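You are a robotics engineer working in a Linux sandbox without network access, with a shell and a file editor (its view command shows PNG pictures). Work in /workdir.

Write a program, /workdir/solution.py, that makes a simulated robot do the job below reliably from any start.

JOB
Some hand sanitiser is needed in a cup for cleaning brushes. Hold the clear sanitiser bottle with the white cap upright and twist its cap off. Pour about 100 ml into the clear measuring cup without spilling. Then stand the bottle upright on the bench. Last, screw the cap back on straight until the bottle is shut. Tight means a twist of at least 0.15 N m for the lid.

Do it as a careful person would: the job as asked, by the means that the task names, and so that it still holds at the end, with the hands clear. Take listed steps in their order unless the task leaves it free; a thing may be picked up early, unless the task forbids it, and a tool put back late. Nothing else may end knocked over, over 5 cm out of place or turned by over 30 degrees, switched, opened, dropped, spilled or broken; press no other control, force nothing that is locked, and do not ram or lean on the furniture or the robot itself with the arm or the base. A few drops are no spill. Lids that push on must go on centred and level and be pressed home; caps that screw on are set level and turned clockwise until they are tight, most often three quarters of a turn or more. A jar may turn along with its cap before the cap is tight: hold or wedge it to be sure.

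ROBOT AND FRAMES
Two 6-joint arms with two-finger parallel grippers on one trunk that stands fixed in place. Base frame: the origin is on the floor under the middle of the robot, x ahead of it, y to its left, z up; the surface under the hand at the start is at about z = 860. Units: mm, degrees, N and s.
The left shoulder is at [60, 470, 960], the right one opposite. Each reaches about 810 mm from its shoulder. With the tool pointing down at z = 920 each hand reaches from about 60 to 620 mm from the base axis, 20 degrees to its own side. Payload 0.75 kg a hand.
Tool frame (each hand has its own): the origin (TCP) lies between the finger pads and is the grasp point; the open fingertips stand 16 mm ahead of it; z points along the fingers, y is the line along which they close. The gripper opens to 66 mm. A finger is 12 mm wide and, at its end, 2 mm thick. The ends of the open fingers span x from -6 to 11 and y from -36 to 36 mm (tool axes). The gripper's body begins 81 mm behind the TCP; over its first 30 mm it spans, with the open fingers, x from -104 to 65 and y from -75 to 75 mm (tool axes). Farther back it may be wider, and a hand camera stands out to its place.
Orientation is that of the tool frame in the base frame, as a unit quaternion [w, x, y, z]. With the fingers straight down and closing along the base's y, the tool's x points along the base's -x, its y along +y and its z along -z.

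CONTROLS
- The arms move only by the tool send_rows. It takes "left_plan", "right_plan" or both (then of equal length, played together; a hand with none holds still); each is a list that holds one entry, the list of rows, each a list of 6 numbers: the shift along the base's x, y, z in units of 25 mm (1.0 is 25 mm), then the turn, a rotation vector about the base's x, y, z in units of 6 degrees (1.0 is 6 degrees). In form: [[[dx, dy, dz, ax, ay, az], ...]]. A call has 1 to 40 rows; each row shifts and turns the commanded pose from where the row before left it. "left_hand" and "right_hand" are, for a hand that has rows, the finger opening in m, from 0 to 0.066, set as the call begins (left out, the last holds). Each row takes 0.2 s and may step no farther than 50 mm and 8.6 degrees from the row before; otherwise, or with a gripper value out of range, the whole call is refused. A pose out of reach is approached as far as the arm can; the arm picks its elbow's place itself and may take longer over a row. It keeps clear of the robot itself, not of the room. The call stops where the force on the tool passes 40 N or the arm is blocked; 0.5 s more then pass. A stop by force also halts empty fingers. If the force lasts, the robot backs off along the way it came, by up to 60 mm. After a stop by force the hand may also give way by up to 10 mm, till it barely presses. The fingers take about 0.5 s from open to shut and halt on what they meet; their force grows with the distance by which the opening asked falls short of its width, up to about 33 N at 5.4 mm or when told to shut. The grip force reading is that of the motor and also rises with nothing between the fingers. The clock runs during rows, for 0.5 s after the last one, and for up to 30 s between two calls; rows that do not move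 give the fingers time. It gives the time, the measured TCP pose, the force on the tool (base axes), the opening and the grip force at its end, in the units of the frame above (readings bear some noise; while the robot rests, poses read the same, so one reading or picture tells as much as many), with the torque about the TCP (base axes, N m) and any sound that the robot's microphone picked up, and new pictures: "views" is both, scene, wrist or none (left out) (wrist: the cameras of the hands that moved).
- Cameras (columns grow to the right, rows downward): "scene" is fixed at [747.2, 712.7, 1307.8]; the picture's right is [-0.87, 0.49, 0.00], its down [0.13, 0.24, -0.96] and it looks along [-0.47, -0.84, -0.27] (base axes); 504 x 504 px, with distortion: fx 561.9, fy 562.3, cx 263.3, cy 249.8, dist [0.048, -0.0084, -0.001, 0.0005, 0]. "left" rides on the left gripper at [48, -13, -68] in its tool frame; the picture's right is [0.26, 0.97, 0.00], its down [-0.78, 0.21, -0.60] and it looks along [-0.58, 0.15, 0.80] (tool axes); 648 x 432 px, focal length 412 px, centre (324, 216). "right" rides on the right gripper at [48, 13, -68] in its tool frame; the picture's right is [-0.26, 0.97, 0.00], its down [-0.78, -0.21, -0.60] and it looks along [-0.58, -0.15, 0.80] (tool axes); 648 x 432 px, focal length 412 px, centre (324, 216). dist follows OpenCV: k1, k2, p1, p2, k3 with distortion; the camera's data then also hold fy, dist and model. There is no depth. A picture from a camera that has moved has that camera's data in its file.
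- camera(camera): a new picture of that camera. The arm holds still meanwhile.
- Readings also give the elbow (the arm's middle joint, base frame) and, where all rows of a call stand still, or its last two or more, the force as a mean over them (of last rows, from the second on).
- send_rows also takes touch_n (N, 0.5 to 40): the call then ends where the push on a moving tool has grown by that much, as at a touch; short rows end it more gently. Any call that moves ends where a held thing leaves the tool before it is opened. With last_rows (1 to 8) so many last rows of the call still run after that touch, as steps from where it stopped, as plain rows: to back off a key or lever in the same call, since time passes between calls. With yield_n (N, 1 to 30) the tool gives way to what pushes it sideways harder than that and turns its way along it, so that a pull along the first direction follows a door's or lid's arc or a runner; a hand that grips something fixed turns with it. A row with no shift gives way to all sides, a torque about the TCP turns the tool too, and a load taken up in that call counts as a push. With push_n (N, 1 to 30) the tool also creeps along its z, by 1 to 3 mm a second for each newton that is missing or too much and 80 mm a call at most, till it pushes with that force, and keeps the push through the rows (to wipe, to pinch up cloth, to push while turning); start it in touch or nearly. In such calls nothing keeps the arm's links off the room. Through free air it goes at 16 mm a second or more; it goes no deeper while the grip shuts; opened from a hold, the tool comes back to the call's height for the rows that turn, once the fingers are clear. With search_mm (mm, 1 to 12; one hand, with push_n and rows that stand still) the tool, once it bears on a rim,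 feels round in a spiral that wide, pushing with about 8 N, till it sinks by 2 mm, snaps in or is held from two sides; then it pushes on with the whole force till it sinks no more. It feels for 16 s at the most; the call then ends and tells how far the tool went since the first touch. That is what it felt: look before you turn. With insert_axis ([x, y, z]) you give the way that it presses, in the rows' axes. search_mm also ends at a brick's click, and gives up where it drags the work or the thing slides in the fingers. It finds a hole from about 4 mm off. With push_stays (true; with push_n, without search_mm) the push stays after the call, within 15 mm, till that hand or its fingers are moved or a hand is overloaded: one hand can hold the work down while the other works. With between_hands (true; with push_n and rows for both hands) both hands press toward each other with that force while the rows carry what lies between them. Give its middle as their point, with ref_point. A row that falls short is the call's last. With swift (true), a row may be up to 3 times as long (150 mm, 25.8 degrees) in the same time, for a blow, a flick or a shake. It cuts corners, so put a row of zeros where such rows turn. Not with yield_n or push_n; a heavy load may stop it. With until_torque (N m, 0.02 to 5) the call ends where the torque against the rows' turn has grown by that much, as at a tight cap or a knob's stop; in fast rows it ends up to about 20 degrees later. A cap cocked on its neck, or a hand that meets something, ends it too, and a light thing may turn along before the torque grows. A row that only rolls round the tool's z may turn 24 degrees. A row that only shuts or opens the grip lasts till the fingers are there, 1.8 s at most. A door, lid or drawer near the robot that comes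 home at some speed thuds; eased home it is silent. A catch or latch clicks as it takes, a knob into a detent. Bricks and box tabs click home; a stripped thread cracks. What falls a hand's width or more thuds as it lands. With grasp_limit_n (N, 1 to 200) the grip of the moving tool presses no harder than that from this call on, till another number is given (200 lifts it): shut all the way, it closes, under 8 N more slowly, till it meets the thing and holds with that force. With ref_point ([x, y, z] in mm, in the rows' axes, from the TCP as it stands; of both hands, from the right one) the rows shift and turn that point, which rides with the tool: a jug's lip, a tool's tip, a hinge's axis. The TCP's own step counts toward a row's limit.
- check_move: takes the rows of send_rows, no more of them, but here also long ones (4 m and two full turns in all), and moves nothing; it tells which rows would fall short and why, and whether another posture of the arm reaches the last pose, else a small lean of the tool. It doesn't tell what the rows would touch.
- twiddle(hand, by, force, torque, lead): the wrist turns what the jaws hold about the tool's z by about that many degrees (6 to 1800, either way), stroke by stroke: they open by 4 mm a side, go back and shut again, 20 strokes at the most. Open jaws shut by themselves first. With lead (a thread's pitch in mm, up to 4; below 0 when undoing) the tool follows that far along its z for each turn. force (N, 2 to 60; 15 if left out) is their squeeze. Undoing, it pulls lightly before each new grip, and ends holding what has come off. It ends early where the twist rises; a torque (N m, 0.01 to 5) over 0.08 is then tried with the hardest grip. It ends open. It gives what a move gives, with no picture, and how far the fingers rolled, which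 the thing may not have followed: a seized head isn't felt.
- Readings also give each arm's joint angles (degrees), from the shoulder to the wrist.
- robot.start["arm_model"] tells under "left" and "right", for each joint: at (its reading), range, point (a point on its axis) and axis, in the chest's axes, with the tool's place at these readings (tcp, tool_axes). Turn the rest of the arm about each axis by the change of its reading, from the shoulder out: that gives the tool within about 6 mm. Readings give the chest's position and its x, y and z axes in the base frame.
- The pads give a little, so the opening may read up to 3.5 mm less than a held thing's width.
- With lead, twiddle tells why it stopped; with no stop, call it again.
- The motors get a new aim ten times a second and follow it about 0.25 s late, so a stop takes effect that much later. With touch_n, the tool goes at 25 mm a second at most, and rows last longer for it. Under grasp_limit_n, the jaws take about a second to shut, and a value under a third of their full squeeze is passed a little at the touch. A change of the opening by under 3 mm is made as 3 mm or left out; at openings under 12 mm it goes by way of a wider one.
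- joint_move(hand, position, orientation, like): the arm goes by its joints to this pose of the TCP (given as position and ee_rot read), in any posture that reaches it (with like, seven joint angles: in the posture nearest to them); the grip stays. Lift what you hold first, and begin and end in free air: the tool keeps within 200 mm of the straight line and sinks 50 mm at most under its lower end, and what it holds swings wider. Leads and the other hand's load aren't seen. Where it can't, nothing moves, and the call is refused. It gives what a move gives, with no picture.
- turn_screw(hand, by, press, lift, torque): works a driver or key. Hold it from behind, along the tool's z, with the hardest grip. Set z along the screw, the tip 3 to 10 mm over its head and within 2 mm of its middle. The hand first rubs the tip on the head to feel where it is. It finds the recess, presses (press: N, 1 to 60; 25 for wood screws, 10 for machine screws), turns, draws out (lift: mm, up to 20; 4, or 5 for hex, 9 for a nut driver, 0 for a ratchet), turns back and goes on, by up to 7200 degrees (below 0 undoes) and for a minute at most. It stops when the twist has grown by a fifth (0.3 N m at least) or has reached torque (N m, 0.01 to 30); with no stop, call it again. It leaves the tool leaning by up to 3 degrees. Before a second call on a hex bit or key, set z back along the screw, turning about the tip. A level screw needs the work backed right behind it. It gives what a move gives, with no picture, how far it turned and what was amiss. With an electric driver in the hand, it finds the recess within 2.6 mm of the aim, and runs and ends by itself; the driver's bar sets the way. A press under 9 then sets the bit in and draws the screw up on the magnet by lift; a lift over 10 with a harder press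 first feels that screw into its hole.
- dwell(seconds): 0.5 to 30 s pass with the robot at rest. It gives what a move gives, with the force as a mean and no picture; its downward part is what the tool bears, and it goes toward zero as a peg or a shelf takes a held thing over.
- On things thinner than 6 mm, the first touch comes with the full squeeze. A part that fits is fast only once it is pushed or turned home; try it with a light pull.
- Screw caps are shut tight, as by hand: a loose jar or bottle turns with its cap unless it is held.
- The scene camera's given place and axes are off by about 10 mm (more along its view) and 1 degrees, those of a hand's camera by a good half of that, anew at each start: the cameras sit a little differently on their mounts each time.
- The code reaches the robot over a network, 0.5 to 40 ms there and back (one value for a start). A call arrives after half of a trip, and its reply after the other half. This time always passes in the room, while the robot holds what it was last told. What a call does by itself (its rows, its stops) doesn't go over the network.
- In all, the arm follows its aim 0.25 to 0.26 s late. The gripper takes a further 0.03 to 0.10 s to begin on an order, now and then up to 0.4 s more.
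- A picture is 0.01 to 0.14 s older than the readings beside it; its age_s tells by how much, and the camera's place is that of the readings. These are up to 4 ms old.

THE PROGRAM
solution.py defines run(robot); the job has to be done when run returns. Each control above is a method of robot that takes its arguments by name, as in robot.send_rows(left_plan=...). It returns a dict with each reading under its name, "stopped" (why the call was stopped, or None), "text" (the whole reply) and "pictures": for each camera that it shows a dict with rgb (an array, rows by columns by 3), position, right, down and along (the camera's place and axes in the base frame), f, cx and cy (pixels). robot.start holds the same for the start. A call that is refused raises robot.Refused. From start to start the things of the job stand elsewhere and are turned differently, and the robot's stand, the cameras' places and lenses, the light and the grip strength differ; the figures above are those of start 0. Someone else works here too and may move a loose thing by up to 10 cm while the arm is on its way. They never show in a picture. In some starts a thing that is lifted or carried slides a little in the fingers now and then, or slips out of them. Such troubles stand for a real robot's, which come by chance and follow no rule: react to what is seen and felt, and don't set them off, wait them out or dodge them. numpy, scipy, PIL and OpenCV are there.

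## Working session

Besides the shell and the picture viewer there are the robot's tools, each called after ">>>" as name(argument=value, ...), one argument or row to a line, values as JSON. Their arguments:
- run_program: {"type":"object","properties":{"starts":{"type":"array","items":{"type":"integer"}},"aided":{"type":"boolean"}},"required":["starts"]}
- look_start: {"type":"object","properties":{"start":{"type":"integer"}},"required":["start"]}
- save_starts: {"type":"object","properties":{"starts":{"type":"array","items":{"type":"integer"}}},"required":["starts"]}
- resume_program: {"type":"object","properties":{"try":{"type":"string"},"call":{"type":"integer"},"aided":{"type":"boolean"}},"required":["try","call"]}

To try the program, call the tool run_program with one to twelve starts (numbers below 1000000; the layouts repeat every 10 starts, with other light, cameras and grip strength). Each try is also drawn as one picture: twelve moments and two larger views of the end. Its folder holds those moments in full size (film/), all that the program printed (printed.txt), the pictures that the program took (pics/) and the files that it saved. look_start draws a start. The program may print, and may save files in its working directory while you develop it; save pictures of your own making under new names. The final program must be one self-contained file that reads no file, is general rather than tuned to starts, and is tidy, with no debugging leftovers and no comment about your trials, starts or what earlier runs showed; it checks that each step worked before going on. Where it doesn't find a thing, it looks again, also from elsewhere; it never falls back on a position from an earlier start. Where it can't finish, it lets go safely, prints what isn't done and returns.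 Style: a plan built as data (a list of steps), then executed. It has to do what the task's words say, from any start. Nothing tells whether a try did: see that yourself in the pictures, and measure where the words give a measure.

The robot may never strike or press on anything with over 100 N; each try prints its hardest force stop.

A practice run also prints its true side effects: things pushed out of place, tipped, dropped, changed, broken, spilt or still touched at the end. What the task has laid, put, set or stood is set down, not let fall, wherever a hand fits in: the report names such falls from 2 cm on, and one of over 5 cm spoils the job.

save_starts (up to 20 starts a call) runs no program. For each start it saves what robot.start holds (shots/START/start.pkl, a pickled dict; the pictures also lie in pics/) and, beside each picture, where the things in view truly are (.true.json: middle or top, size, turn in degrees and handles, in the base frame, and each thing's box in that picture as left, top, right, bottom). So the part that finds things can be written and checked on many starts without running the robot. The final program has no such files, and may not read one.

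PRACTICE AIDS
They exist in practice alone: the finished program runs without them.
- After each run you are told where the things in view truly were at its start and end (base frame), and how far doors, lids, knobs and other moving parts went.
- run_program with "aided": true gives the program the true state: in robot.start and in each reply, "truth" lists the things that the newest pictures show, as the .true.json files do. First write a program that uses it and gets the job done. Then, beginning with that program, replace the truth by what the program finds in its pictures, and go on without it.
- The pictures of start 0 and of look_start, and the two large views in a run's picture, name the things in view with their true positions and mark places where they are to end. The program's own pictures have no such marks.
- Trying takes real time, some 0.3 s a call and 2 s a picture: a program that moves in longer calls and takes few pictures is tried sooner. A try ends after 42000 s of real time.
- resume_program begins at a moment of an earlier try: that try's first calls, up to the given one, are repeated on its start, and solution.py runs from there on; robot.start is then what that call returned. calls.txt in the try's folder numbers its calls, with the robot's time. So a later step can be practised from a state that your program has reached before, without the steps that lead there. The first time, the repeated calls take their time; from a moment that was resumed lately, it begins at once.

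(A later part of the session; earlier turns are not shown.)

```bash
cd /workdir && for r in runs/012_start*; do echo "== $r"; grep -E " lower | seat |STEP (lay|screw|stand)|Trying" $r/out.txt | cut -c1-130 | sed -e 's/STEP //' ; done | head -330
```

```text
== runs/012_start20
Trying to find the bottle and the cup: forced.
55 t81 stand the bottle where both hands reach it
68 t92 lower left 17.3 9.3 -> 3.0 lag 8.0 [-6.2, 15.5, 7.6]
69 t93 lower left 8.0 0.1 -> 2.9 lag 16.0 [-6.4, 11.5, 10.3]
78 t100 lower left 8.9 1.0 -> 2.9 lag 7.9 [-6.0, 10.7, 4.6]
89 t120 lay the cap down
92 t127 lower right 26.0 26.3 -> 1.1 lag -0.3 [4.1, 0.6, 9.3]
93 t128 lower right 6.1 -0.1 -> 1.3 lag 5.9 [1.4, -1.4, 19.8]
Trying to pour 100 ml: the right arm was stopped: stopped (right hand): the force on the tool passed its limit at 40 N (the readin
193 t211 stand the bottle on the bench
216 t233 lower left 15.9 8.1 -> 2.8 lag 7.8 [-3.6, 6.5, 8.9]
217 t235 lower left 7.8 -0.0 -> 2.8 lag 15.7 [-4.3, 10.6, 11.2]
225 t241 lower left 8.2 -0.1 -> 3.3 lag 8.3 [0.1, -2.1, 5.2]
226 t242 lower left 8.3 -0.0 -> 3.3 lag 16.7 [-2.1, 6.9, 9.7]
227 t243 lower left 8.3 0.1 -> 3.2 lag 24.9 [-4.6, 10.8, 12.4]
228 t244 screw the cap on
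247 t271 lower right 17.1 3.7 -> 8.3 lag 13.3 [12.0, 13.3, 15.8]
248 t272 lower right 12.7 -0.1 -> 8.5 lag 26.1 [9.4, 12.5, 25.2]
249 t273 seat [-2.5 -2.3 17.8]
Trying to screw the cap on: the cap does not sink onto the neck.
249 t273 screw the cap on
256 t280 lower right 16.8 13.6 -> -1.8 lag 3.2 [13.1, 14.8, 9.6]
257 t281 lower right 5.0 0.1 -> -1.8 lag 8.2 [13.0, 14.5, 11.4]
258 t281 seat [-0.   0.2  3. ]
== runs/012_start21
33 t48 stand the bottle where both hands reach it
50 t62 lower right 16.0 7.7 -> 3.4 lag 8.4 [-3.7, -6.7, 9.4]
51 t64 lower right 8.4 0.2 -> 3.2 lag 16.6 [-4.3, -9.3, 12.4]
52 t65 lower right 8.2 0.4 -> 2.8 lag 24.4 [-3.8, -6.9, 15.2]
60 t71 lower right 8.5 0.1 -> 3.4 lag 8.4 [-3.9, -9.5, 6.9]
61 t72 lower right 8.4 0.3 -> 3.1 lag 16.6 [-7.3, -13.0, 9.9]
62 t73 lower right 8.1 0.2 -> 2.9 lag 24.5 [-6.5, -11.4, 13.1]
74 t94 lay the cap down
77 t100 lower left 26.0 23.4 -> -0.8 lag 2.6 [1.6, -2.1, 13.9]
78 t101 lower left 5.0 0.1 -> -0.9 lag 7.6 [2.1, -0.7, 25.5]
167 t178 stand the bottle on the bench
180 t188 lower right 26.0 17.1 -> 4.3 lag 8.9 [-5.6, -12.5, 9.6]
181 t190 lower right 9.3 0.2 -> 4.2 lag 18.1 [-5.7, -11.1, 11.5]
182 t191 lower right 7.9 0.3 -> 3.9 lag 25.7 [-4.5, -7.5, 13.8]
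191 t198 lower right 9.0 0.2 -> 3.8 lag 8.8 [-7.7, -13.1, 7.0]
192 t199 lower right 8.8 0.2 -> 3.5 lag 17.3 [-6.2, -12.1, 8.7]
193 t200 lower right 8.5 0.2 -> 3.4 lag 25.7 [-6.2, -11.9, 12.3]
194 t201 screw the cap on
211 t224 lower left 17.9 5.4 -> 7.5 lag 12.5 [9.6, -14.8, 14.2]
212 t226 lower left 12.5 -0.2 -> 7.7 lag 25.1 [9.3, -13.6, 21.6]
213 t226 seat [-4.8  4.7 18.8]
Trying to screw the cap on: the cap does not sink onto the neck.
213 t226 screw the cap on
220 t233 lower left 18.1 14.9 -> -1.7 lag 3.3 [13.3, -15.7, 10.1]
221 t234 lower left 5.0 0.0 -> -1.8 lag 8.2 [10.0, -13.0, 13.1]
222 t235 seat [ 0.2 -0.9  3. ]
== runs/012_start22
34 t49 stand the bottle where both hands reach it
53 t65 lower right 15.6 6.4 -> 4.2 lag 9.2 [-0.9, -1.7, 8.6]
54 t66 lower right 9.2 0.1 -> 4.1 lag 18.3 [-2.9, -7.1, 12.5]
55 t67 lower right 7.7 0.3 -> 3.8 lag 25.7 [-3.3, -5.5, 15.8]
63 t73 lower right 9.2 -0.0 -> 4.2 lag 9.2 [1.7, 0.9, 7.7]
64 t74 lower right 9.2 0.1 -> 4.1 lag 18.3 [-2.1, -8.7, 12.4]
65 t75 lower right 7.7 0.1 -> 4.0 lag 25.9 [-2.3, -5.7, 15.3]
76 t96 lay the cap down
79 t102 lower left 26.0 25.4 -> 1.4 lag 0.6 [2.0, -2.7, 7.5]
80 t103 lower left 6.4 1.4 -> -0.0 lag 5.6 [1.6, -1.3, 23.8]
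160 t160 stand the bottle on the bench
171 t168 lower right 23.4 14.1 -> 4.3 lag 9.3 [0.8, 1.3, 9.4]
172 t169 lower right 9.3 -0.0 -> 4.4 lag 18.7 [-4.2, -8.7, 14.0]
173 t171 lower right 7.3 0.2 -> 4.2 lag 25.8 [-3.5, -8.1, 17.0]
182 t177 lower right 9.2 -0.0 -> 4.2 lag 9.2 [-3.5, -6.4, 8.4]
183 t178 lower right 9.2 0.1 -> 4.2 lag 18.4 [-2.0, -6.0, 12.3]
184 t180 lower right 7.6 0.1 -> 4.1 lag 25.9 [-3.8, -8.6, 15.6]
185 t180 screw the cap on
203 t205 lower left 16.5 2.9 -> 8.6 lag 13.6 [11.8, -17.0, 16.4]
204 t207 lower left 12.4 10.0 -> -1.4 lag 2.4 [10.2, -13.5, 18.0]
205 t208 lower left 5.0 0.1 -> -1.5 lag 7.3 [10.5, -13.3, 21.0]
206 t208 seat [-0.8  0.5  3.3]
== runs/012_start23
33 t48 stand the bottle where both hands reach it
46 t58 lower right 18.0 10.0 -> 2.9 lag 7.9 [0.0, -0.5, 7.8]
47 t60 lower right 7.9 0.1 -> 2.8 lag 15.8 [-3.1, -3.5, 10.5]
55 t65 lower right 8.0 0.2 -> 2.8 lag 7.8 [-3.8, -11.2, 5.2]
66 t86 lay the cap down
69 t93 lower left 26.0 24.9 -> 0.3 lag 1.1 [1.1, 0.7, 8.0]
70 t94 lower left 5.3 3.4 -> -3.1 lag 1.9 [1.9, 0.7, 14.0]
71 t95 lower left 5.0 0.8 -> -4.0 lag 6.0 [-2.6, 2.3, 32.6]
96 t120 lower right 8.6 0.1 -> 3.4 lag 8.4 [4.0, 9.2, 1.9]
97 t121 lower right 8.4 -0.0 -> 3.4 lag 16.8 [-1.7, -2.6, 6.8]
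98 t122 lower right 8.4 0.1 -> 3.3 lag 25.1 [-7.4, -16.5, 9.7]
Trying to pour 100 ml: forced.
174 t171 stand the bottle on the bench
185 t180 lower right 25.5 17.4 -> 3.2 lag 8.2 [-1.6, -0.7, 7.7]
186 t181 lower right 8.2 0.2 -> 3.0 lag 16.1 [-6.2, -10.3, 12.2]
194 t187 lower right 10.0 -1.3 -> 6.3 lag 11.3 [-2.7, -6.8, 5.0]
195 t188 lower right 11.3 0.3 -> 6.1 lag 22.4 [-4.5, -10.1, 10.3]
196 t189 screw the cap on
216 t220 lower left 17.7 3.9 -> 8.8 lag 13.8 [12.2, -12.8, 16.2]
217 t221 lower left 12.2 -0.1 -> 9.0 lag 26.1 [8.3, -11.2, 23.7]
218 t222 seat [-2.2  2.1 17.6]
Trying to screw the cap on: the cap does not sink onto the neck.
218 t222 screw the cap on
226 t230 lower left 20.5 7.1 -> 8.4 lag 13.4 [9.9, -12.2, 16.1]
227 t231 lower left 12.6 -0.1 -> 8.5 lag 26.1 [8.6, -9.5, 24.9]
228 t232 seat [-3.2  0.4 17.3]
Trying to screw the cap on: the cap does not sink onto the neck.
228 t232 screw the cap on
235 t239 lower left 17.2 3.3 -> 8.9 lag 13.9 [11.6, -12.5, 15.9]
236 t240 lower left 12.1 -0.1 -> 9.0 lag 26.1 [9.3, -10.6, 23.7]
237 t241 seat [-2.   1.5 18.1]
Trying to screw the cap on: the cap does not sink onto the neck.
237 t241 screw the cap on
244 t248 lower left 16.2 12.7 -> -1.4 lag 3.6 [13.4, -15.5, 8.7]
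245 t249 lower left 5.0 -0.0 -> -1.4 lag 8.6 [11.3, -13.5, 12.3]
246 t249 seat [-1.   0.3  3.5]
== runs/012_start24
33 t49 stand the bottle where both hands reach it
35 t51 lower left 7.3 0.1 -> 2.2 lag 7.2 [-9.0, 13.3, 8.1]
47 t72 lay the cap down
51 t80 lower right 26.0 26.0 -> 4.0 lag 0.0 [3.0, 1.5, 6.7]
52 t81 lower right 9.0 3.9 -> 0.1 lag 5.1 [-1.1, 0.5, 26.1]
53 t82 lower right 5.1 1.1 -> -1.0 lag 9.1 [-2.3, -0.3, 36.6]
130 t138 stand the bottle on the bench
141 t146 lower left 17.8 9.6 -> 3.1 lag 8.1 [-6.6, 14.7, 9.2]
142 t148 lower left 8.1 0.2 -> 2.9 lag 16.1 [-6.7, 11.5, 11.9]
151 t154 lower left 6.8 1.1 -> 0.7 lag 5.7 [-4.8, 10.6, 4.4]
152 t155 screw the cap on
173 t184 lower right 17.0 3.1 -> 8.9 lag 13.9 [12.2, 16.1, 16.5]
174 t185 lower right 12.1 0.2 -> 8.8 lag 25.8 [8.7, 12.5, 22.8]
175 t186 seat [-1.  -2.7 20.3]
Trying to screw the cap on: the cap does not sink onto the neck.
175 t186 screw the cap on
182 t193 lower right 16.3 2.4 -> 8.9 lag 13.9 [11.2, 15.6, 15.6]
183 t194 lower right 12.1 -0.0 -> 8.9 lag 26.0 [10.4, 12.4, 24.0]
184 t195 seat [-0.5 -2.8 19.5]
Trying to screw the cap on: the cap does not sink onto the neck.
184 t195 screw the cap on
190 t201 lower right 16.2 1.7 -> 9.5 lag 14.5 [13.1, 17.2, 17.8]
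191 t202 lower right 11.5 -0.2 -> 9.7 lag 26.2 [9.4, 13.8, 23.7]
192 t203 seat [ 0.2 -2.5 21.2]
Trying to screw the cap on: the cap does not sink onto the neck.
192 t203 screw the cap on
199 t210 lower right 16.4 12.2 -> -0.8 lag 4.2 [14.2, 16.1, 11.8]
200 t211 lower right 5.0 -0.0 -> -0.8 lag 9.2 [12.0, 14.7, 13.0]
201 t212 seat [ 0.2 -0.8  4. ]
== runs/012_start25
33 t49 stand the bottle where both hands reach it
43 t58 lower left 25.3 18.1 -> 2.2 lag 7.2 [0.8, -2.5, 6.6]
44 t59 lower left 7.2 -0.1 -> 2.3 lag 14.5 [0.0, 1.0, 10.2]
52 t65 lower left 7.8 0.0 -> 2.8 lag 7.8 [-2.2, 2.1, 7.2]
63 t86 lay the cap down
66 t92 lower right 26.0 26.2 -> 1.1 lag -0.2 [3.9, 1.1, 5.2]
67 t93 lower right 6.1 0.7 -> 0.5 lag 5.3 [3.5, 2.1, 19.6]
149 t150 stand the bottle on the bench
164 t162 lower left 17.9 11.5 -> 1.4 lag 6.4 [1.2, -1.4, 7.1]
165 t163 lower left 6.4 0.1 -> 1.3 lag 12.8 [-6.2, 11.0, 11.8]
174 t170 lower left 7.5 0.0 -> 2.4 lag 7.4 [-1.7, 3.7, 8.4]
175 t171 screw the cap on
191 t194 lower right 15.1 1.8 -> 8.3 lag 13.3 [11.3, 15.1, 15.0]
192 t195 lower right 12.7 -0.4 -> 8.7 lag 26.4 [9.6, 13.6, 24.7]
193 t196 seat [-0.5 -2.7 19.1]
Trying to screw the cap on: the cap does not sink onto the neck.
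193 t196 screw the cap on
200 t202 lower right 15.5 12.2 -> -1.7 lag 3.3 [11.1, 16.9, 9.3]
201 t203 lower right 5.0 -0.0 -> -1.6 lag 8.4 [10.2, 15.7, 12.1]
202 t204 seat [ 0.5 -0.5  3.3]
== runs/012_start29
33 t48 stand the bottle where both hands reach it
43 t56 lower left 14.4 5.2 -> 4.3 lag 9.3 [-2.1, 6.6, 7.9]
44 t57 lower left 9.3 0.3 -> 3.9 lag 18.2 [-3.8, 6.6, 9.9]
45 t58 lower left 7.8 0.4 -> 3.6 lag 25.6 [-5.3, 8.1, 14.4]
53 t64 lower left 9.0 -0.0 -> 4.0 lag 9.0 [-2.2, 3.3, 6.4]
54 t65 lower left 9.0 0.1 -> 3.9 lag 17.9 [-0.1, 2.8, 10.3]
55 t66 lower left 8.1 0.1 -> 3.8 lag 25.9 [-3.6, 6.5, 12.3]
69 t89 lay the cap down
72 t95 lower right 26.0 28.3 -> 1.4 lag -2.3 [2.4, 1.1, 6.3]
73 t96 lower right 6.4 0.8 -> 0.7 lag 3.4 [1.0, -1.9, 25.7]
153 t152 stand the bottle on the bench
166 t162 lower left 16.9 1.9 -> 10.1 lag 15.1 [-2.1, 4.6, 11.2]
167 t164 lower left 10.9 0.2 -> 9.8 lag 25.8 [-4.8, 11.3, 16.2]
Trying to stand the bottle on the bench: the bottle does not come down on the bench.
168 t164 stand the bottle on the bench
170 t166 lower left 9.9 -0.0 -> 4.9 lag 9.9 [-0.7, 1.4, 10.0]
171 t167 lower left 9.9 -0.1 -> 5.0 lag 20.0 [-1.8, 1.7, 12.2]
172 t168 lower left 6.0 0.1 -> 5.0 lag 25.9 [-3.0, 6.7, 15.6]
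173 t169 screw the cap on
193 t194 lower right 17.6 13.1 -> -0.5 lag 4.5 [14.1, 17.3, 10.8]
194 t195 lower right 5.0 0.0 -> -0.6 lag 9.4 [13.0, 16.5, 13.7]
195 t196 seat [-0.8 -0.6  4.1]
== runs/012_start30
33 t49 stand the bottle where both hands reach it
46 t60 lower right 18.3 13.1 -> 0.2 lag 5.2 [-3.3, -8.8, 9.1]
47 t61 lower right 5.2 0.1 -> 0.1 lag 10.4 [-3.9, -5.8, 10.8]
55 t66 lower right 6.1 0.7 -> 0.5 lag 5.5 [-5.8, -12.2, 6.6]
66 t87 lay the cap down
69 t93 lower left 26.0 24.6 -> 2.4 lag 1.4 [0.0, -1.7, 7.5]
70 t94 lower left 7.4 3.2 -> -0.9 lag 4.1 [-1.4, 0.2, 26.5]
Trying to lay the cap down: the left hand was stopped: stopped in row 2 (left hand): the force on the tool passed its limit at 45 
71 t95 lay the cap down
74 t99 lower left 26.0 25.5 -> 4.6 lag 0.5 [0.7, -0.9, 7.5]
75 t100 lower left 9.6 5.3 -> -0.7 lag 4.3 [0.7, 2.3, 32.9]
Trying to lay the cap down: the left hand was stopped: stopped in row 2 (left hand): the force on the tool passed its limit at 46 
76 t101 lay the cap down
79 t104 lower left 26.0 27.4 -> 5.4 lag -1.4 [0.8, -0.8, 7.6]
80 t106 lower left 10.4 6.5 -> -1.1 lag 3.9 [0.6, -1.5, 27.9]
Trying to lay the cap down: the left hand was stopped: stopped in row 2 (left hand): the force on the tool passed its limit at 46 
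81 t107 lay the cap down
84 t110 lower left 26.0 27.1 -> 5.4 lag -1.1 [0.1, -2.4, 7.8]
85 t112 lower left 10.4 6.3 -> -1.0 lag 4.0 [-1.8, 0.1, 23.1]
Trying to lay the cap down: the left hand was stopped: stopped in row 2 (left hand): the force on the tool passed its limit at 45 
86 t112 lay the cap down
90 t117 lower left 17.7 13.6 -> -0.9 lag 4.1 [-1.2, -0.1, 32.8]
Trying to lay the cap down: the left hand was stopped: stopped in row 2 (left hand): the force on the tool passed its limit at 43 
96 t128 lower left 26.0 26.9 -> 3.7 lag -0.9 [-0.1, 0.2, 7.1]
97 t129 lower left 8.7 4.5 -> -0.8 lag 4.2 [-2.4, 1.7, 28.2]
Trying to take the cap's hand away: the left hand was stopped: stopped in row 2 (left hand): the force on the tool passed its limi
103 t139 lower left 26.0 27.6 -> 4.3 lag -1.6 [-0.3, -1.9, 8.4]
104 t140 lower left 9.3 4.8 -> -0.5 lag 4.5 [-2.4, 3.7, 31.7]
Trying to take the cap's hand away: the left hand was stopped: stopped in row 2 (left hand): the force on the tool passed its limi
== runs/012_start31
33 t48 stand the bottle where both hands reach it
50 t62 lower right 16.8 6.4 -> 5.3 lag 10.3 [-2.1, -3.5, 8.9]
51 t64 lower right 10.3 1.0 -> 4.3 lag 19.7 [-6.1, -11.0, 9.2]
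52 t65 lower right 6.3 0.2 -> 4.1 lag 25.8 [-5.1, -10.0, 13.6]
62 t72 lower right 9.6 0.2 -> 4.4 lag 9.4 [-4.1, -8.3, 10.1]
63 t73 lower right 9.4 0.2 -> 4.3 lag 18.7 [-5.5, -12.5, 14.1]
64 t74 lower right 7.3 0.2 -> 4.1 lag 25.8 [-5.7, -12.1, 17.3]
75 t94 lay the cap down
78 t101 lower left 26.0 26.2 -> 1.9 lag -0.2 [1.6, -0.6, 6.6]
79 t102 lower left 6.9 2.5 -> -0.6 lag 4.4 [4.3, -1.2, 19.4]
80 t103 lower left 5.0 0.3 -> -0.9 lag 9.1 [1.3, 0.6, 30.2]
152 t156 stand the bottle on the bench
165 t166 lower right 23.4 14.0 -> 4.3 lag 9.3 [-3.4, -7.3, 9.9]
166 t168 lower right 9.3 0.2 -> 4.1 lag 18.5 [-3.3, -5.7, 12.4]
167 t169 lower right 7.5 0.1 -> 4.1 lag 25.9 [-3.7, -7.9, 16.4]
176 t176 lower right 9.6 0.0 -> 4.6 lag 9.6 [-8.1, -13.2, 9.1]
177 t177 lower right 9.6 0.2 -> 4.4 lag 18.9 [-6.5, -11.0, 12.8]
178 t178 lower right 7.1 0.2 -> 4.2 lag 25.8 [-7.0, -12.8, 14.9]
179 t179 screw the cap on
201 t208 lower left 18.6 4.7 -> 9.0 lag 14.0 [11.3, -12.2, 15.0]
202 t209 lower left 12.0 1.5 -> 7.4 lag 10.5 [9.6, -11.6, 22.4]
203 t210 lower left 12.4 0.5 -> 7.0 lag 22.5 [9.7, -12.6, 30.7]
204 t211 seat [-2.7 -0.6 11.8]
Trying to screw the cap on: the cap does not sink onto the neck.
204 t211 screw the cap on
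211 t218 lower left 19.1 6.0 -> 8.1 lag 13.1 [9.3, -10.9, 14.7]
212 t219 lower left 12.9 0.6 -> 7.4 lag 25.4 [7.6, -10.1, 22.6]
213 t220 seat [-3.7 -0.2 16.8]
Trying to screw the cap on: the cap does not sink onto the neck.
213 t220 screw the cap on
220 t227 lower left 18.7 5.0 -> 8.7 lag 13.7 [7.9, -10.3, 14.4]
221 t228 lower left 12.3 -0.2 -> 8.9 lag 26.2 [7.0, -9.3, 22.7]
222 t229 seat [-1.1  0.4 17.4]
Trying to screw the cap on: the cap does not sink onto the neck.
222 t229 screw the cap on
229 t237 lower left 19.2 15.1 -> -1.0 lag 4.0 [12.2, -12.2, 7.6]
230 t238 lower left 5.0 0.0 -> -1.0 lag 9.0 [9.8, -9.5, 11.9]
231 t238 seat [-2.  -0.   3.8]
== runs/012_start32
33 t48 stand the bottle where both hands reach it
52 t64 lower right 15.8 9.5 -> 1.3 lag 6.3 [1.4, -1.2, 7.3]
53 t66 lower right 6.3 -0.0 -> 1.3 lag 12.6 [-0.5, -2.4, 9.3]
61 t72 lower right 6.7 0.5 -> 1.2 lag 6.2 [-5.7, -8.9, 5.7]
72 t92 lay the cap down
75 t98 lower left 26.0 26.2 -> 1.0 lag -0.2 [3.6, -2.2, 6.4]
76 t100 lower left 6.0 1.0 -> -0.0 lag 4.7 [3.5, -1.6, 18.3]
148 t155 stand the bottle on the bench
159 t163 lower right 24.0 18.3 -> 0.7 lag 5.7 [1.4, -1.2, 7.6]
160 t164 lower right 5.7 -0.0 -> 0.7 lag 11.4 [-1.1, -2.3, 11.0]
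168 t170 lower right 6.3 -0.1 -> 1.4 lag 6.4 [-2.5, -4.9, 6.9]
169 t171 screw the cap on
189 t198 lower left 18.1 5.1 -> 8.1 lag 13.1 [10.2, -14.0, 17.5]
190 t199 lower left 12.9 -0.3 -> 8.3 lag 26.3 [8.5, -11.2, 25.7]
191 t200 seat [-2.5  2.2 16. ]
Trying to screw the cap on: the cap does not sink onto the neck.
191 t200 screw the cap on
198 t207 lower left 18.6 5.4 -> 8.2 lag 13.2 [10.9, -15.6, 16.0]
199 t208 lower left 12.8 10.3 -> -2.1 lag 2.5 [5.4, -6.0, 12.9]
200 t209 lower left 5.0 0.1 -> -2.2 lag 7.4 [10.7, -12.3, 20.9]
201 t210 seat [-0.9  0.9  2.7]
```

```bash
cd /workdir && cat src/b_calib.py src/c_edges.py
```

```text
# ---------------------------------------------------------------- pictures and self-calibration

# The two corners of each open fingertip in the right tool's frame; the left hand is its mirror image.
TIP_CORNERS = np.array([[7.1, -33.1, 17.4], [-3.0, -32.8, 16.8], [7.1, 33.2, 17.6], [-2.7, 32.7, 16.7]])


class View:
    """One picture of a hand's camera. read is the camera's pose as reported, pose the calibrated one."""

    def __init__(self, hand, picture, joints):
        self.hand, self.joints = hand, joints
        self.rgb = np.ascontiguousarray(picture["rgb"])
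        self.f = picture["f"]
        self.centre = np.array([picture["cx"], picture["cy"]], float) - 0.5
        if picture.get("dist") is not None:
            K = np.array([[self.f, 0, self.centre[0]], [0, picture.get("fy", self.f), self.centre[1]], [0, 0, 1]])
            square = K.copy()
            square[1, 1] = self.f
            self.rgb = cv2.undistort(self.rgb, K, np.asarray(picture["dist"], float), None, square)
        u, _, vt = np.linalg.svd(np.c_[picture["right"], picture["down"], picture["along"]])
        self.read = self.pose = Pose(picture["position"], u @ vt)
        self.stray = np.zeros(6)
        self.free = np.ones(self.rgb.shape[:2], np.uint8)

    def find_features(self):
        grey = (0.6 * self.rgb.min(2) + 0.4 * self.rgb.mean(2)).astype(np.uint8)
        sift = cv2.SIFT_create(nfeatures=1000, contrastThreshold=0.015, enable_precise_upscale=True)
        keys, looks = sift.detectAndCompute(grey, cv2.erode(self.free, np.ones((9, 9))))
        looks = np.zeros((0, 128), np.float32) if looks is None else looks
        self.looks = np.sqrt(looks / (looks.sum(1, keepdims=True) + 1e-6))
        self.spots = (np.array([k.pt for k in keys]).reshape(-1, 2) - self.centre) / self.f

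    def project(self, points):
        c = self.pose.to_local(points)
        return c[..., :2] / np.maximum(c[..., 2:], 1e-3) * self.f + self.centre

    def rays(self, pixels):
        x = (np.asarray(pixels, float) - self.centre) / self.f
        return unit(np.concatenate([x, np.ones(x.shape[:-1] + (1,))], -1) @ self.pose.R.T)

    def shades(self, blur, colour):
        """The blurred picture in one mix of colours, about 1 on the bench and NaN where a finger is in the way."""
        shades = cv2.GaussianBlur(self.rgb @ np.float32(colour), (0, 0), blur)
        shades /= np.percentile(self.rgb[::4, ::4, 1], 80) + 1
        shades[self.free == 0] = np.nan
        return shades

    def sample(self, image, points):
        """An image's values where the points fall in this view, NaN outside it."""
        pixels = self.project(points).astype(np.float32)
        flat = pixels.reshape(-1, 2)
        padded = np.resize(flat, (len(flat) // 1024 + 1, 1024, 2))
        values = cv2.remap(image, padded, None, cv2.INTER_LINEAR, borderValue=(np.nan,) * 4)
        return values.reshape((-1,) + image.shape[2:])[:len(flat)].reshape(pixels.shape[:-1] + image.shape[2:])


def find_fingers(views):
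    """What stays dark in all views of one hand: the pixels free of it, and the fingertips' corners."""
    mirror = SIDE[views[0].hand]
    grey = np.max([v.rgb.min(2) for v in views], 0)[:, ::mirror]
    dark = (grey < np.percentile(grey, [8, 65]).mean()).astype(np.uint8)
    outlines = sorted(cv2.findContours(dark, cv2.RETR_EXTERNAL, cv2.CHAIN_APPROX_NONE)[0], key=cv2.contourArea)[-2:]
    free = cv2.erode(cv2.drawContours(np.ones_like(dark), outlines, -1, 0, -1), np.ones((9, 9)))
    outlines.sort(key=lambda outline: outline[:, 0, 0].mean())
    corners = []
    for outline, ahead, way in zip(outlines, ((0.3, -1), (-0.85, -0.5)), (-1, 1)):
        outline = outline[:, 0].astype(np.float32)
        outline = np.roll(outline, -np.argmax(outline @ ahead), 0)[::way]
        edges = []
        for a, b in ((-80, -12), (6, 26), (50, 120)):
            dx, dy, x, y = cv2.fitLine(outline[a:b], cv2.DIST_HUBER, 0, 0.01, 0.01).ravel()
            outward = np.array([-dy, dx]) * np.sign((outline[b] - outline[a]) @ (dx, dy)) * way
            edges.append([*outward, -outward @ (x, y) - 0.45])
        corners += [np.cross(a, b) for a, b in zip(edges, edges[1:])]
    corners = np.array(corners)[:, :2] / np.array(corners)[:, 2:]
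    if mirror < 0:
        corners[:, 0] = grey.shape[1] - 1 - corners[:, 0]
    return np.ascontiguousarray(free[:, ::mirror]), corners


def matches(a, b):
    """Index pairs of the features that two views share."""
    if a.pose.R[:, 2] @ b.pose.R[:, 2] < 0.45 or min(len(a.spots), len(b.spots)) < 10:
        return []
    alike = a.looks @ b.looks.T
    i, j = np.arange(len(alike)), alike.argmax(1)
    best, mutual = alike[i, j], alike.argmax(0)[j] == i
    alike[i, j] = -1
    keep = mutual & (1 - best < 0.64 * (1 - alike.max(1)))
    i, j = i[keep], j[keep]
    rays_a, rays_b = a.rays(a.spots[i] * a.f + a.centre), b.rays(b.spots[j] * b.f + b.centre)
    keep = np.abs(np.cross(rays_a, rays_b) @ unit(b.pose.p - a.pose.p + 1e-6)) < 0.15
    i, j = i[keep], j[keep]
    if len(i) < 10:
        return []
    _, inliers = cv2.findEssentialMat(a.spots[i], b.spots[j], np.eye(3), cv2.RANSAC, 0.999, 1.2 / a.f)
    if inliers is None or inliers.sum() < 9 or inliers.mean() < 0.5:
        return []
    keep = inliers.ravel() > 0
    return list(zip(i[keep], j[keep]))


def lens_slope(c):
    """Derivative of the picture's coordinates (as tangents) by points c in the camera's frame."""
    slope = np.zeros((len(c), 2, 3))
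    slope[:, 0, 0] = slope[:, 1, 1] = 1
    slope[:, :, 2] = -c[:, :2] / c[:, 2:]
    return slope / c[:, 2, None, None]


class Calibration:
    """Finds, by bundle adjustment, each joint's zero error and how each camera really sits."""

    SLOTS = {"left": slice(0, 12), "right": slice(12, 24)}
    SPREAD = np.array(2 * [0.7, 0.7, 1, 2, 2, 2, 4, 4, 7, 0.35, 0.35, 0.35])
    STRAY_SPREAD = np.array([0.5, 0.5, 0.5, 0.08, 0.08, 0.08])

    def __init__(self, mounts):
        self.mounts = mounts
        self.errors = np.zeros(24)
        self.lift = np.zeros(3)  # brings the bench, as it is seen, to its height
        self.views, self.links = [], []
        self.free, self.tips = {}, {}

    def joint_errors(self, hand):
        return self.errors[self.SLOTS[hand]][:6]

    def _mount_error(self, hand):
        error = self.errors[self.SLOTS[hand]][6:]
        return Pose(error[:3], turn(error[3:]))

    def camera(self, hand):
        """The camera's pose in its tool's frame."""
        return self.mounts[hand] * self._mount_error(hand)

    def true_pose(self, hand, joints, read):
        """Where something that rides on the hand is, given where it is read to be."""
        tool = forward(hand, joints + self.joint_errors(hand)).shifted(self.lift)
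        return tool * forward(hand, joints).inverse() * read

    def place(self, view):
        """Set the view's pose from the errors; return its derivative by them (mm and radians)."""
        pose = self.true_pose(view.hand, view.joints, view.read)
        view.pose = (pose * self._mount_error(view.hand)).stepped(view.stray)
        points, axes, _ = chain(view.hand, view.joints + self.joint_errors(view.hand))
        by_joints = np.radians(np.c_[np.cross(axes, pose.p - points), axes].T)
        return np.c_[by_joints, linalg.block_diag(pose.R, np.radians(pose.R))]

    def add(self, views):
        """Take in views of both hands with open fingers."""
        for hand in SIDE:
            own = [v for v in self.views + views if v.hand == hand]
            self.free[hand], corners = find_fingers(own)
            self.tips[hand] = (corners - own[0].centre) / own[0].f
        for view in views:
            view.free = self.free[view.hand]
            view.find_features()
            self.place(view)
            n = len(self.views)
            for k, other in enumerate(self.views):
                self.links += [((n, i), (k, j)) for i, j in matches(view, other)]
            self.views.append(view)

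    def _tracks(self):
        root = {}

        def find(x):
            while root.setdefault(x, x) != x:
                root[x] = x = root[root[x]]
            return x

        for a, b in self.links:
            root[find(a)] = find(b)
        groups = {}
        for x in list(root):
            groups.setdefault(find(x), []).append(x)
        return [g for g in groups.values() if len({k for k, _ in g}) == len(g)]

    def _fingertip_terms(self, size, scale):
        """Weighted misses of the fingertips' corners, and their derivative by the errors."""
        misses, slopes = [], []
        for hand, seen in self.tips.items():
            c = self.camera(hand).to_local(TIP_CORNERS * [1, SIDE[hand], 1])
            miss = c[:, :2] / c[:, 2:] - seen
            weight = ((2 * scale / 400) ** 2 + (miss ** 2).sum(1, keepdims=True)) ** -0.5
            by_mount = np.concatenate([-lens_slope(c), lens_slope(c) @ np.radians(cross_matrices(c))], 2)
            slope = np.zeros((8, size))
            slope[:, self.SLOTS[hand]][:, 6:] = (by_mount * weight[:, None]).reshape(8, 6)
            misses.append((miss * weight).ravel())
            slopes.append(slope)
        return np.concatenate(misses), np.concatenate(slopes)

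    def solve(self, rounds=18):
        """Robust Gauss-Newton on the errors, a small stray pose per view, and the points.

        Returns how many sightings of the points fit.
        """
        views, tracks = self.views, self._tracks()
        if len(tracks) < 20:
            return 0
        seen_in = np.array([k for track in tracks for k, _ in track])
        which = np.repeat(np.arange(len(tracks)), [len(track) for track in tracks])
        spots = np.array([views[k].spots[i] for track in tracks for k, i in track])
        focal = np.array([v.f for v in views])[seen_in, None]
        first = np.flatnonzero(np.r_[True, np.diff(which) > 0])
        home_p = np.array([v.pose.p for v in views])[seen_in[first]]
        home_R = np.array([v.pose.R for v in views])[seen_in[first]]
        X = np.c_[spots[first], np.full(len(tracks), 1 / 800)]  # direction and inverse depth from home
        n, size = len(views), 24 + 6 * len(views)
        prior = np.r_[self.SPREAD, np.tile(self.STRAY_SPREAD, n)] ** -2.0
        rows = np.arange(2 * len(spots)).reshape(-1, 2, 1)

        def spread_out(blocks, index, count):
            width = blocks.shape[2]
            r, c = np.broadcast_arrays(rows, index[:, None, None] * width + np.arange(width))
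            return sparse.csr_matrix((blocks.ravel(), (r.ravel(), c.ravel())), (rows.size, count * width))

        for k in range(rounds):
            slopes = np.zeros((6 * n, size))
            for i, v in enumerate(views):
                slopes[6 * i:6 * i + 6, self.SLOTS[v.hand]] = self.place(v)
            slopes[:, 24:] = np.diag(np.tile([1, 1, 1] + 3 * [math.radians(1)], n))
            P = np.array([v.pose.p for v in views])[seen_in]
            R = np.array([v.pose.R for v in views])[seen_in]
            basis = np.concatenate([home_R[which][:, :, :2], (home_p[which] - P)[:, :, None]], 2)
            d = np.einsum("nij,nj->ni", basis, X[which]) + home_R[which][:, :, 2]
            c = np.einsum("nji,nj->ni", R, d)
            c[:, 2] = np.maximum(c[:, 2], 0.02)
            miss = (c[:, :2] / c[:, 2:] - spots) * focal
            distance = np.linalg.norm(miss, axis=1)
            scale = max(0.5, 40 * 0.65 ** k)
            weight = (scale ** 2 + distance ** 2) ** -0.5
            by_d = lens_slope(c) * (focal[:, 0] * weight)[:, None, None] @ R.transpose(0, 2, 1)
            by_point = by_d @ basis
            by_view = np.concatenate([-by_d * X[which, 2, None, None], by_d @ cross_matrices(d)], 2)
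            A, B = spread_out(by_view, seen_in, n), spread_out(by_point, which, len(X))
            residual = (miss * weight[:, None]).ravel()
            own = np.add.reduceat(by_point.transpose(0, 2, 1) @ by_point, first) + np.diag([1e-2, 1e-2, 1e4])
            own = np.linalg.inv(own)
            own_inverse = sparse.bsr_matrix((own, np.arange(len(X)), np.arange(len(X) + 1)))
            shared = A.T @ B
            tip_miss, tip_slope = self._fingertip_terms(size, scale)
            H = slopes.T @ (A.T @ A - shared @ own_inverse @ shared.T).toarray() @ slopes
            H += np.diag(prior) + tip_slope.T @ tip_slope
            g = slopes.T @ (A.T @ residual - shared @ (own_inverse @ (B.T @ residual)))
            g += prior * np.r_[self.errors, np.ravel([v.stray for v in views])] + tip_slope.T @ tip_miss
            step = -np.linalg.solve(H, g) * (k >= 2)
            X -= (own_inverse @ (B.T @ residual + shared.T @ (slopes @ step))).reshape(-1, 3)
            X[:, 2] = np.clip(X[:, 2], 1e-5, 1 / 60)
            self.errors += step[:24]
            for v, change in zip(views, step[24:].reshape(-1, 6)):
                v.stray = v.stray + change
        good = distance < 1.2
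        sure = (np.bincount(which, good) >= 3) & (np.sqrt(own[:, 2, 2]) / X[:, 2] ** 2 < 6)
        points = home_p + np.einsum("nij,nj->ni", home_R, np.c_[X[:, :2], np.ones(len(X))]) / X[:, 2:]
        on_bench = sure & (np.abs(points - [480, 0, BENCH]) < [270, 400, 15]).all(1)
        if on_bench.sum() > 10:
            self.lift[2] += BENCH - np.median(points[on_bench, 2])
        for v in views:
            self.place(v)
        return int(good.sum())
# ---------------------------------------------------------------- outlines of round things

# An outline is a list of points on a thing's circles or sides, a row each: radius, height,
# azimuth from the camera's side, 1 for a side, and the expected contrast
# (1: brighter inside, -1: darker inside, 0: either).
GREY, WHITENESS, REDNESS = (0.33, 0.34, 0.33), (0.0, 0.2, 0.8), (1.0, 0.3, -0.3)


def arc(radius, height, contrast, first=-180, last=180, count=24):
    azimuths = first + (np.arange(count) + 0.5) * (last - first) / count
    return np.array([[radius, height, a, 0, contrast] for a in azimuths], float)


def sides(low, high, contrast, count=6):
    """Both sides of a cone between two (radius, height) pairs."""
    return np.array([[r, z, a, 1, contrast] for r, z in np.linspace(low, high, count) for a in (-90, 90)], float)


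def trace(view, outline, centres, axis=UP):
    """The outline's points for each centre, and outward steps of one pixel across it."""
    radius, height, azimuth, is_side = outline.T[:4]
    centres, axis = np.reshape(centres, (-1, 1, 3)), np.reshape(axis, (-1, 1, 3))
    eye = view.pose.p - centres
    rise = (eye * axis).sum(2)
    flat = eye - rise[..., None] * axis
    distance = np.linalg.norm(flat, axis=-1) + 1e-6
    near = flat / distance[..., None]
    across = np.cross(axis, near)
    azimuth = np.radians(azimuth) + 0 * distance
    if is_side.any():
        flare = np.polyfit(height[is_side > 0], radius[is_side > 0], 1)
        grazing = np.arccos(np.clip(np.polyval(flare, rise) / distance, -1, 1))
        azimuth = np.where(is_side, np.sign(azimuth) * grazing, azimuth)
    cos, sin = np.cos(azimuth)[..., None], np.sin(azimuth)[..., None]
    outward = cos * near + sin * across
    points = centres + radius[:, None] * outward + height[:, None] * axis
    rays = points - view.pose.p
    normals = unit(np.cross(np.where(is_side[:, None], axis, cos * across - sin * near), rays))
    normals *= np.sign((normals * outward).sum(-1, keepdims=True))
    return points, normals * (rays @ view.pose.R[:, 2:]) / view.f


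def signed(contrast, expected):
    return np.where(expected == 0, np.abs(contrast), contrast * expected)


def evidence(views, look, centres, reach, axis=UP):
    """For each centre, how well (up to 1) the outline lies on edges within reach mm, over the views."""
    outline, axis = look.outline, np.broadcast_to(axis, centres.shape)
    total, count = np.zeros(len(centres)), np.zeros(len(centres))
    for view in views:
        middle = view.project(centres + axis * outline[:, 1].mean())
        inside = np.flatnonzero((np.abs(middle - view.centre) < view.centre + 20).all(1))
        if len(inside):
            distance = np.median(np.linalg.norm(centres[inside] - view.pose.p, axis=1))
            shades = view.shades(max(0.8, 0.6 * reach * view.f / distance), look.colour)
            points, normals = trace(view, outline, centres[inside], axis[inside])
            normals = unit(normals) * reach
            contrast = view.sample(shades, points - normals) - view.sample(shades, points + normals)
            total[inside] += np.nansum(np.tanh(signed(contrast, outline[:, 4]) / look.faint), 1) / len(outline)
            count[inside] += np.isfinite(contrast).mean(1)
    return total / (count + 0.15 * len(views))


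def grid(centre, half, step):
    """Points round a centre, so far to either side along each axis."""
    axes = [np.arange(-(h // step), h // step + 1) * step for h in half]
    return np.stack(np.meshgrid(*axes, indexing="ij"), -1).reshape(-1, 3) + centre


def peaks(centres, scores, apart, count):
    """The best centres with their scores, none within so many mm of a better one."""
    found, scores = [], scores.copy()
    while len(found) < count and np.isfinite(scores).any():
        k = np.argmax(scores)
        found.append((scores[k], centres[k]))
        scores[np.linalg.norm(centres - centres[k], axis=1) < apart] = -np.inf
    return found


def fit(views, look, model, start, spread, usual):
    """Numbers near start, and about spread from usual, for which model(numbers) = (centre, axis) suits the edges."""
    x, spread, outline = np.array(start, float), np.array(spread, float), look.outline
    images = [view.shades(0.9, look.colour) for view in views]
    for pixels in (4, 3, 2, 2):
        steps = np.arange(-pixels - 1.5, pixels + 1.6, 0.5)
        slopes, misses, weights = [], [], []
        for view, image in zip(views, images):
            (points,), (normals,) = trace(view, outline, *model(x))
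            profile = view.sample(image, points[:, None] + steps[:, None] * normals[:, None])
            seen = np.isfinite(profile).all(1)
            edge = signed(profile[seen, :-4] - profile[seen, 4:], outline[seen, 4:])
            k = np.argmax(edge[:, 1:-1] * np.exp(-0.5 * (steps[3:-3] / pixels) ** 2), 1) + 1
            before, peak, after = (edge[np.arange(len(k)), k + i] for i in (-1, 0, 1))
            nudge = np.clip((after - before) / (2 * np.maximum(2 * peak - before - after, 1e-6)), -1, 1)
            moved = np.array([trace(view, outline, *model(x + 0.1 * e))[0][0] - points for e in np.eye(len(x))]) / 0.1
            slopes.append(((moved * normals).sum(2) / ((normals ** 2).sum(1) + 1e-9)).T[seen])
            misses.append(steps[k + 2] + 0.5 * nudge)
            weights.append(np.clip(3 * peak / look.faint - 0.5, 0, 1))
        slopes, misses, weights = (np.concatenate(a) for a in (slopes, misses, weights))
        step = np.zeros(len(x))
        for scale in (pixels, 1.5, 0.7, 0.7):
            weighted = slopes.T * weights / (scale ** 2 + (misses - slopes @ step) ** 2) / 4
            step = np.linalg.solve(weighted @ slopes + np.diag(spread ** -2.0),
                                   weighted @ misses + (usual - x) / spread ** 2)
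        x += step
    return x
```

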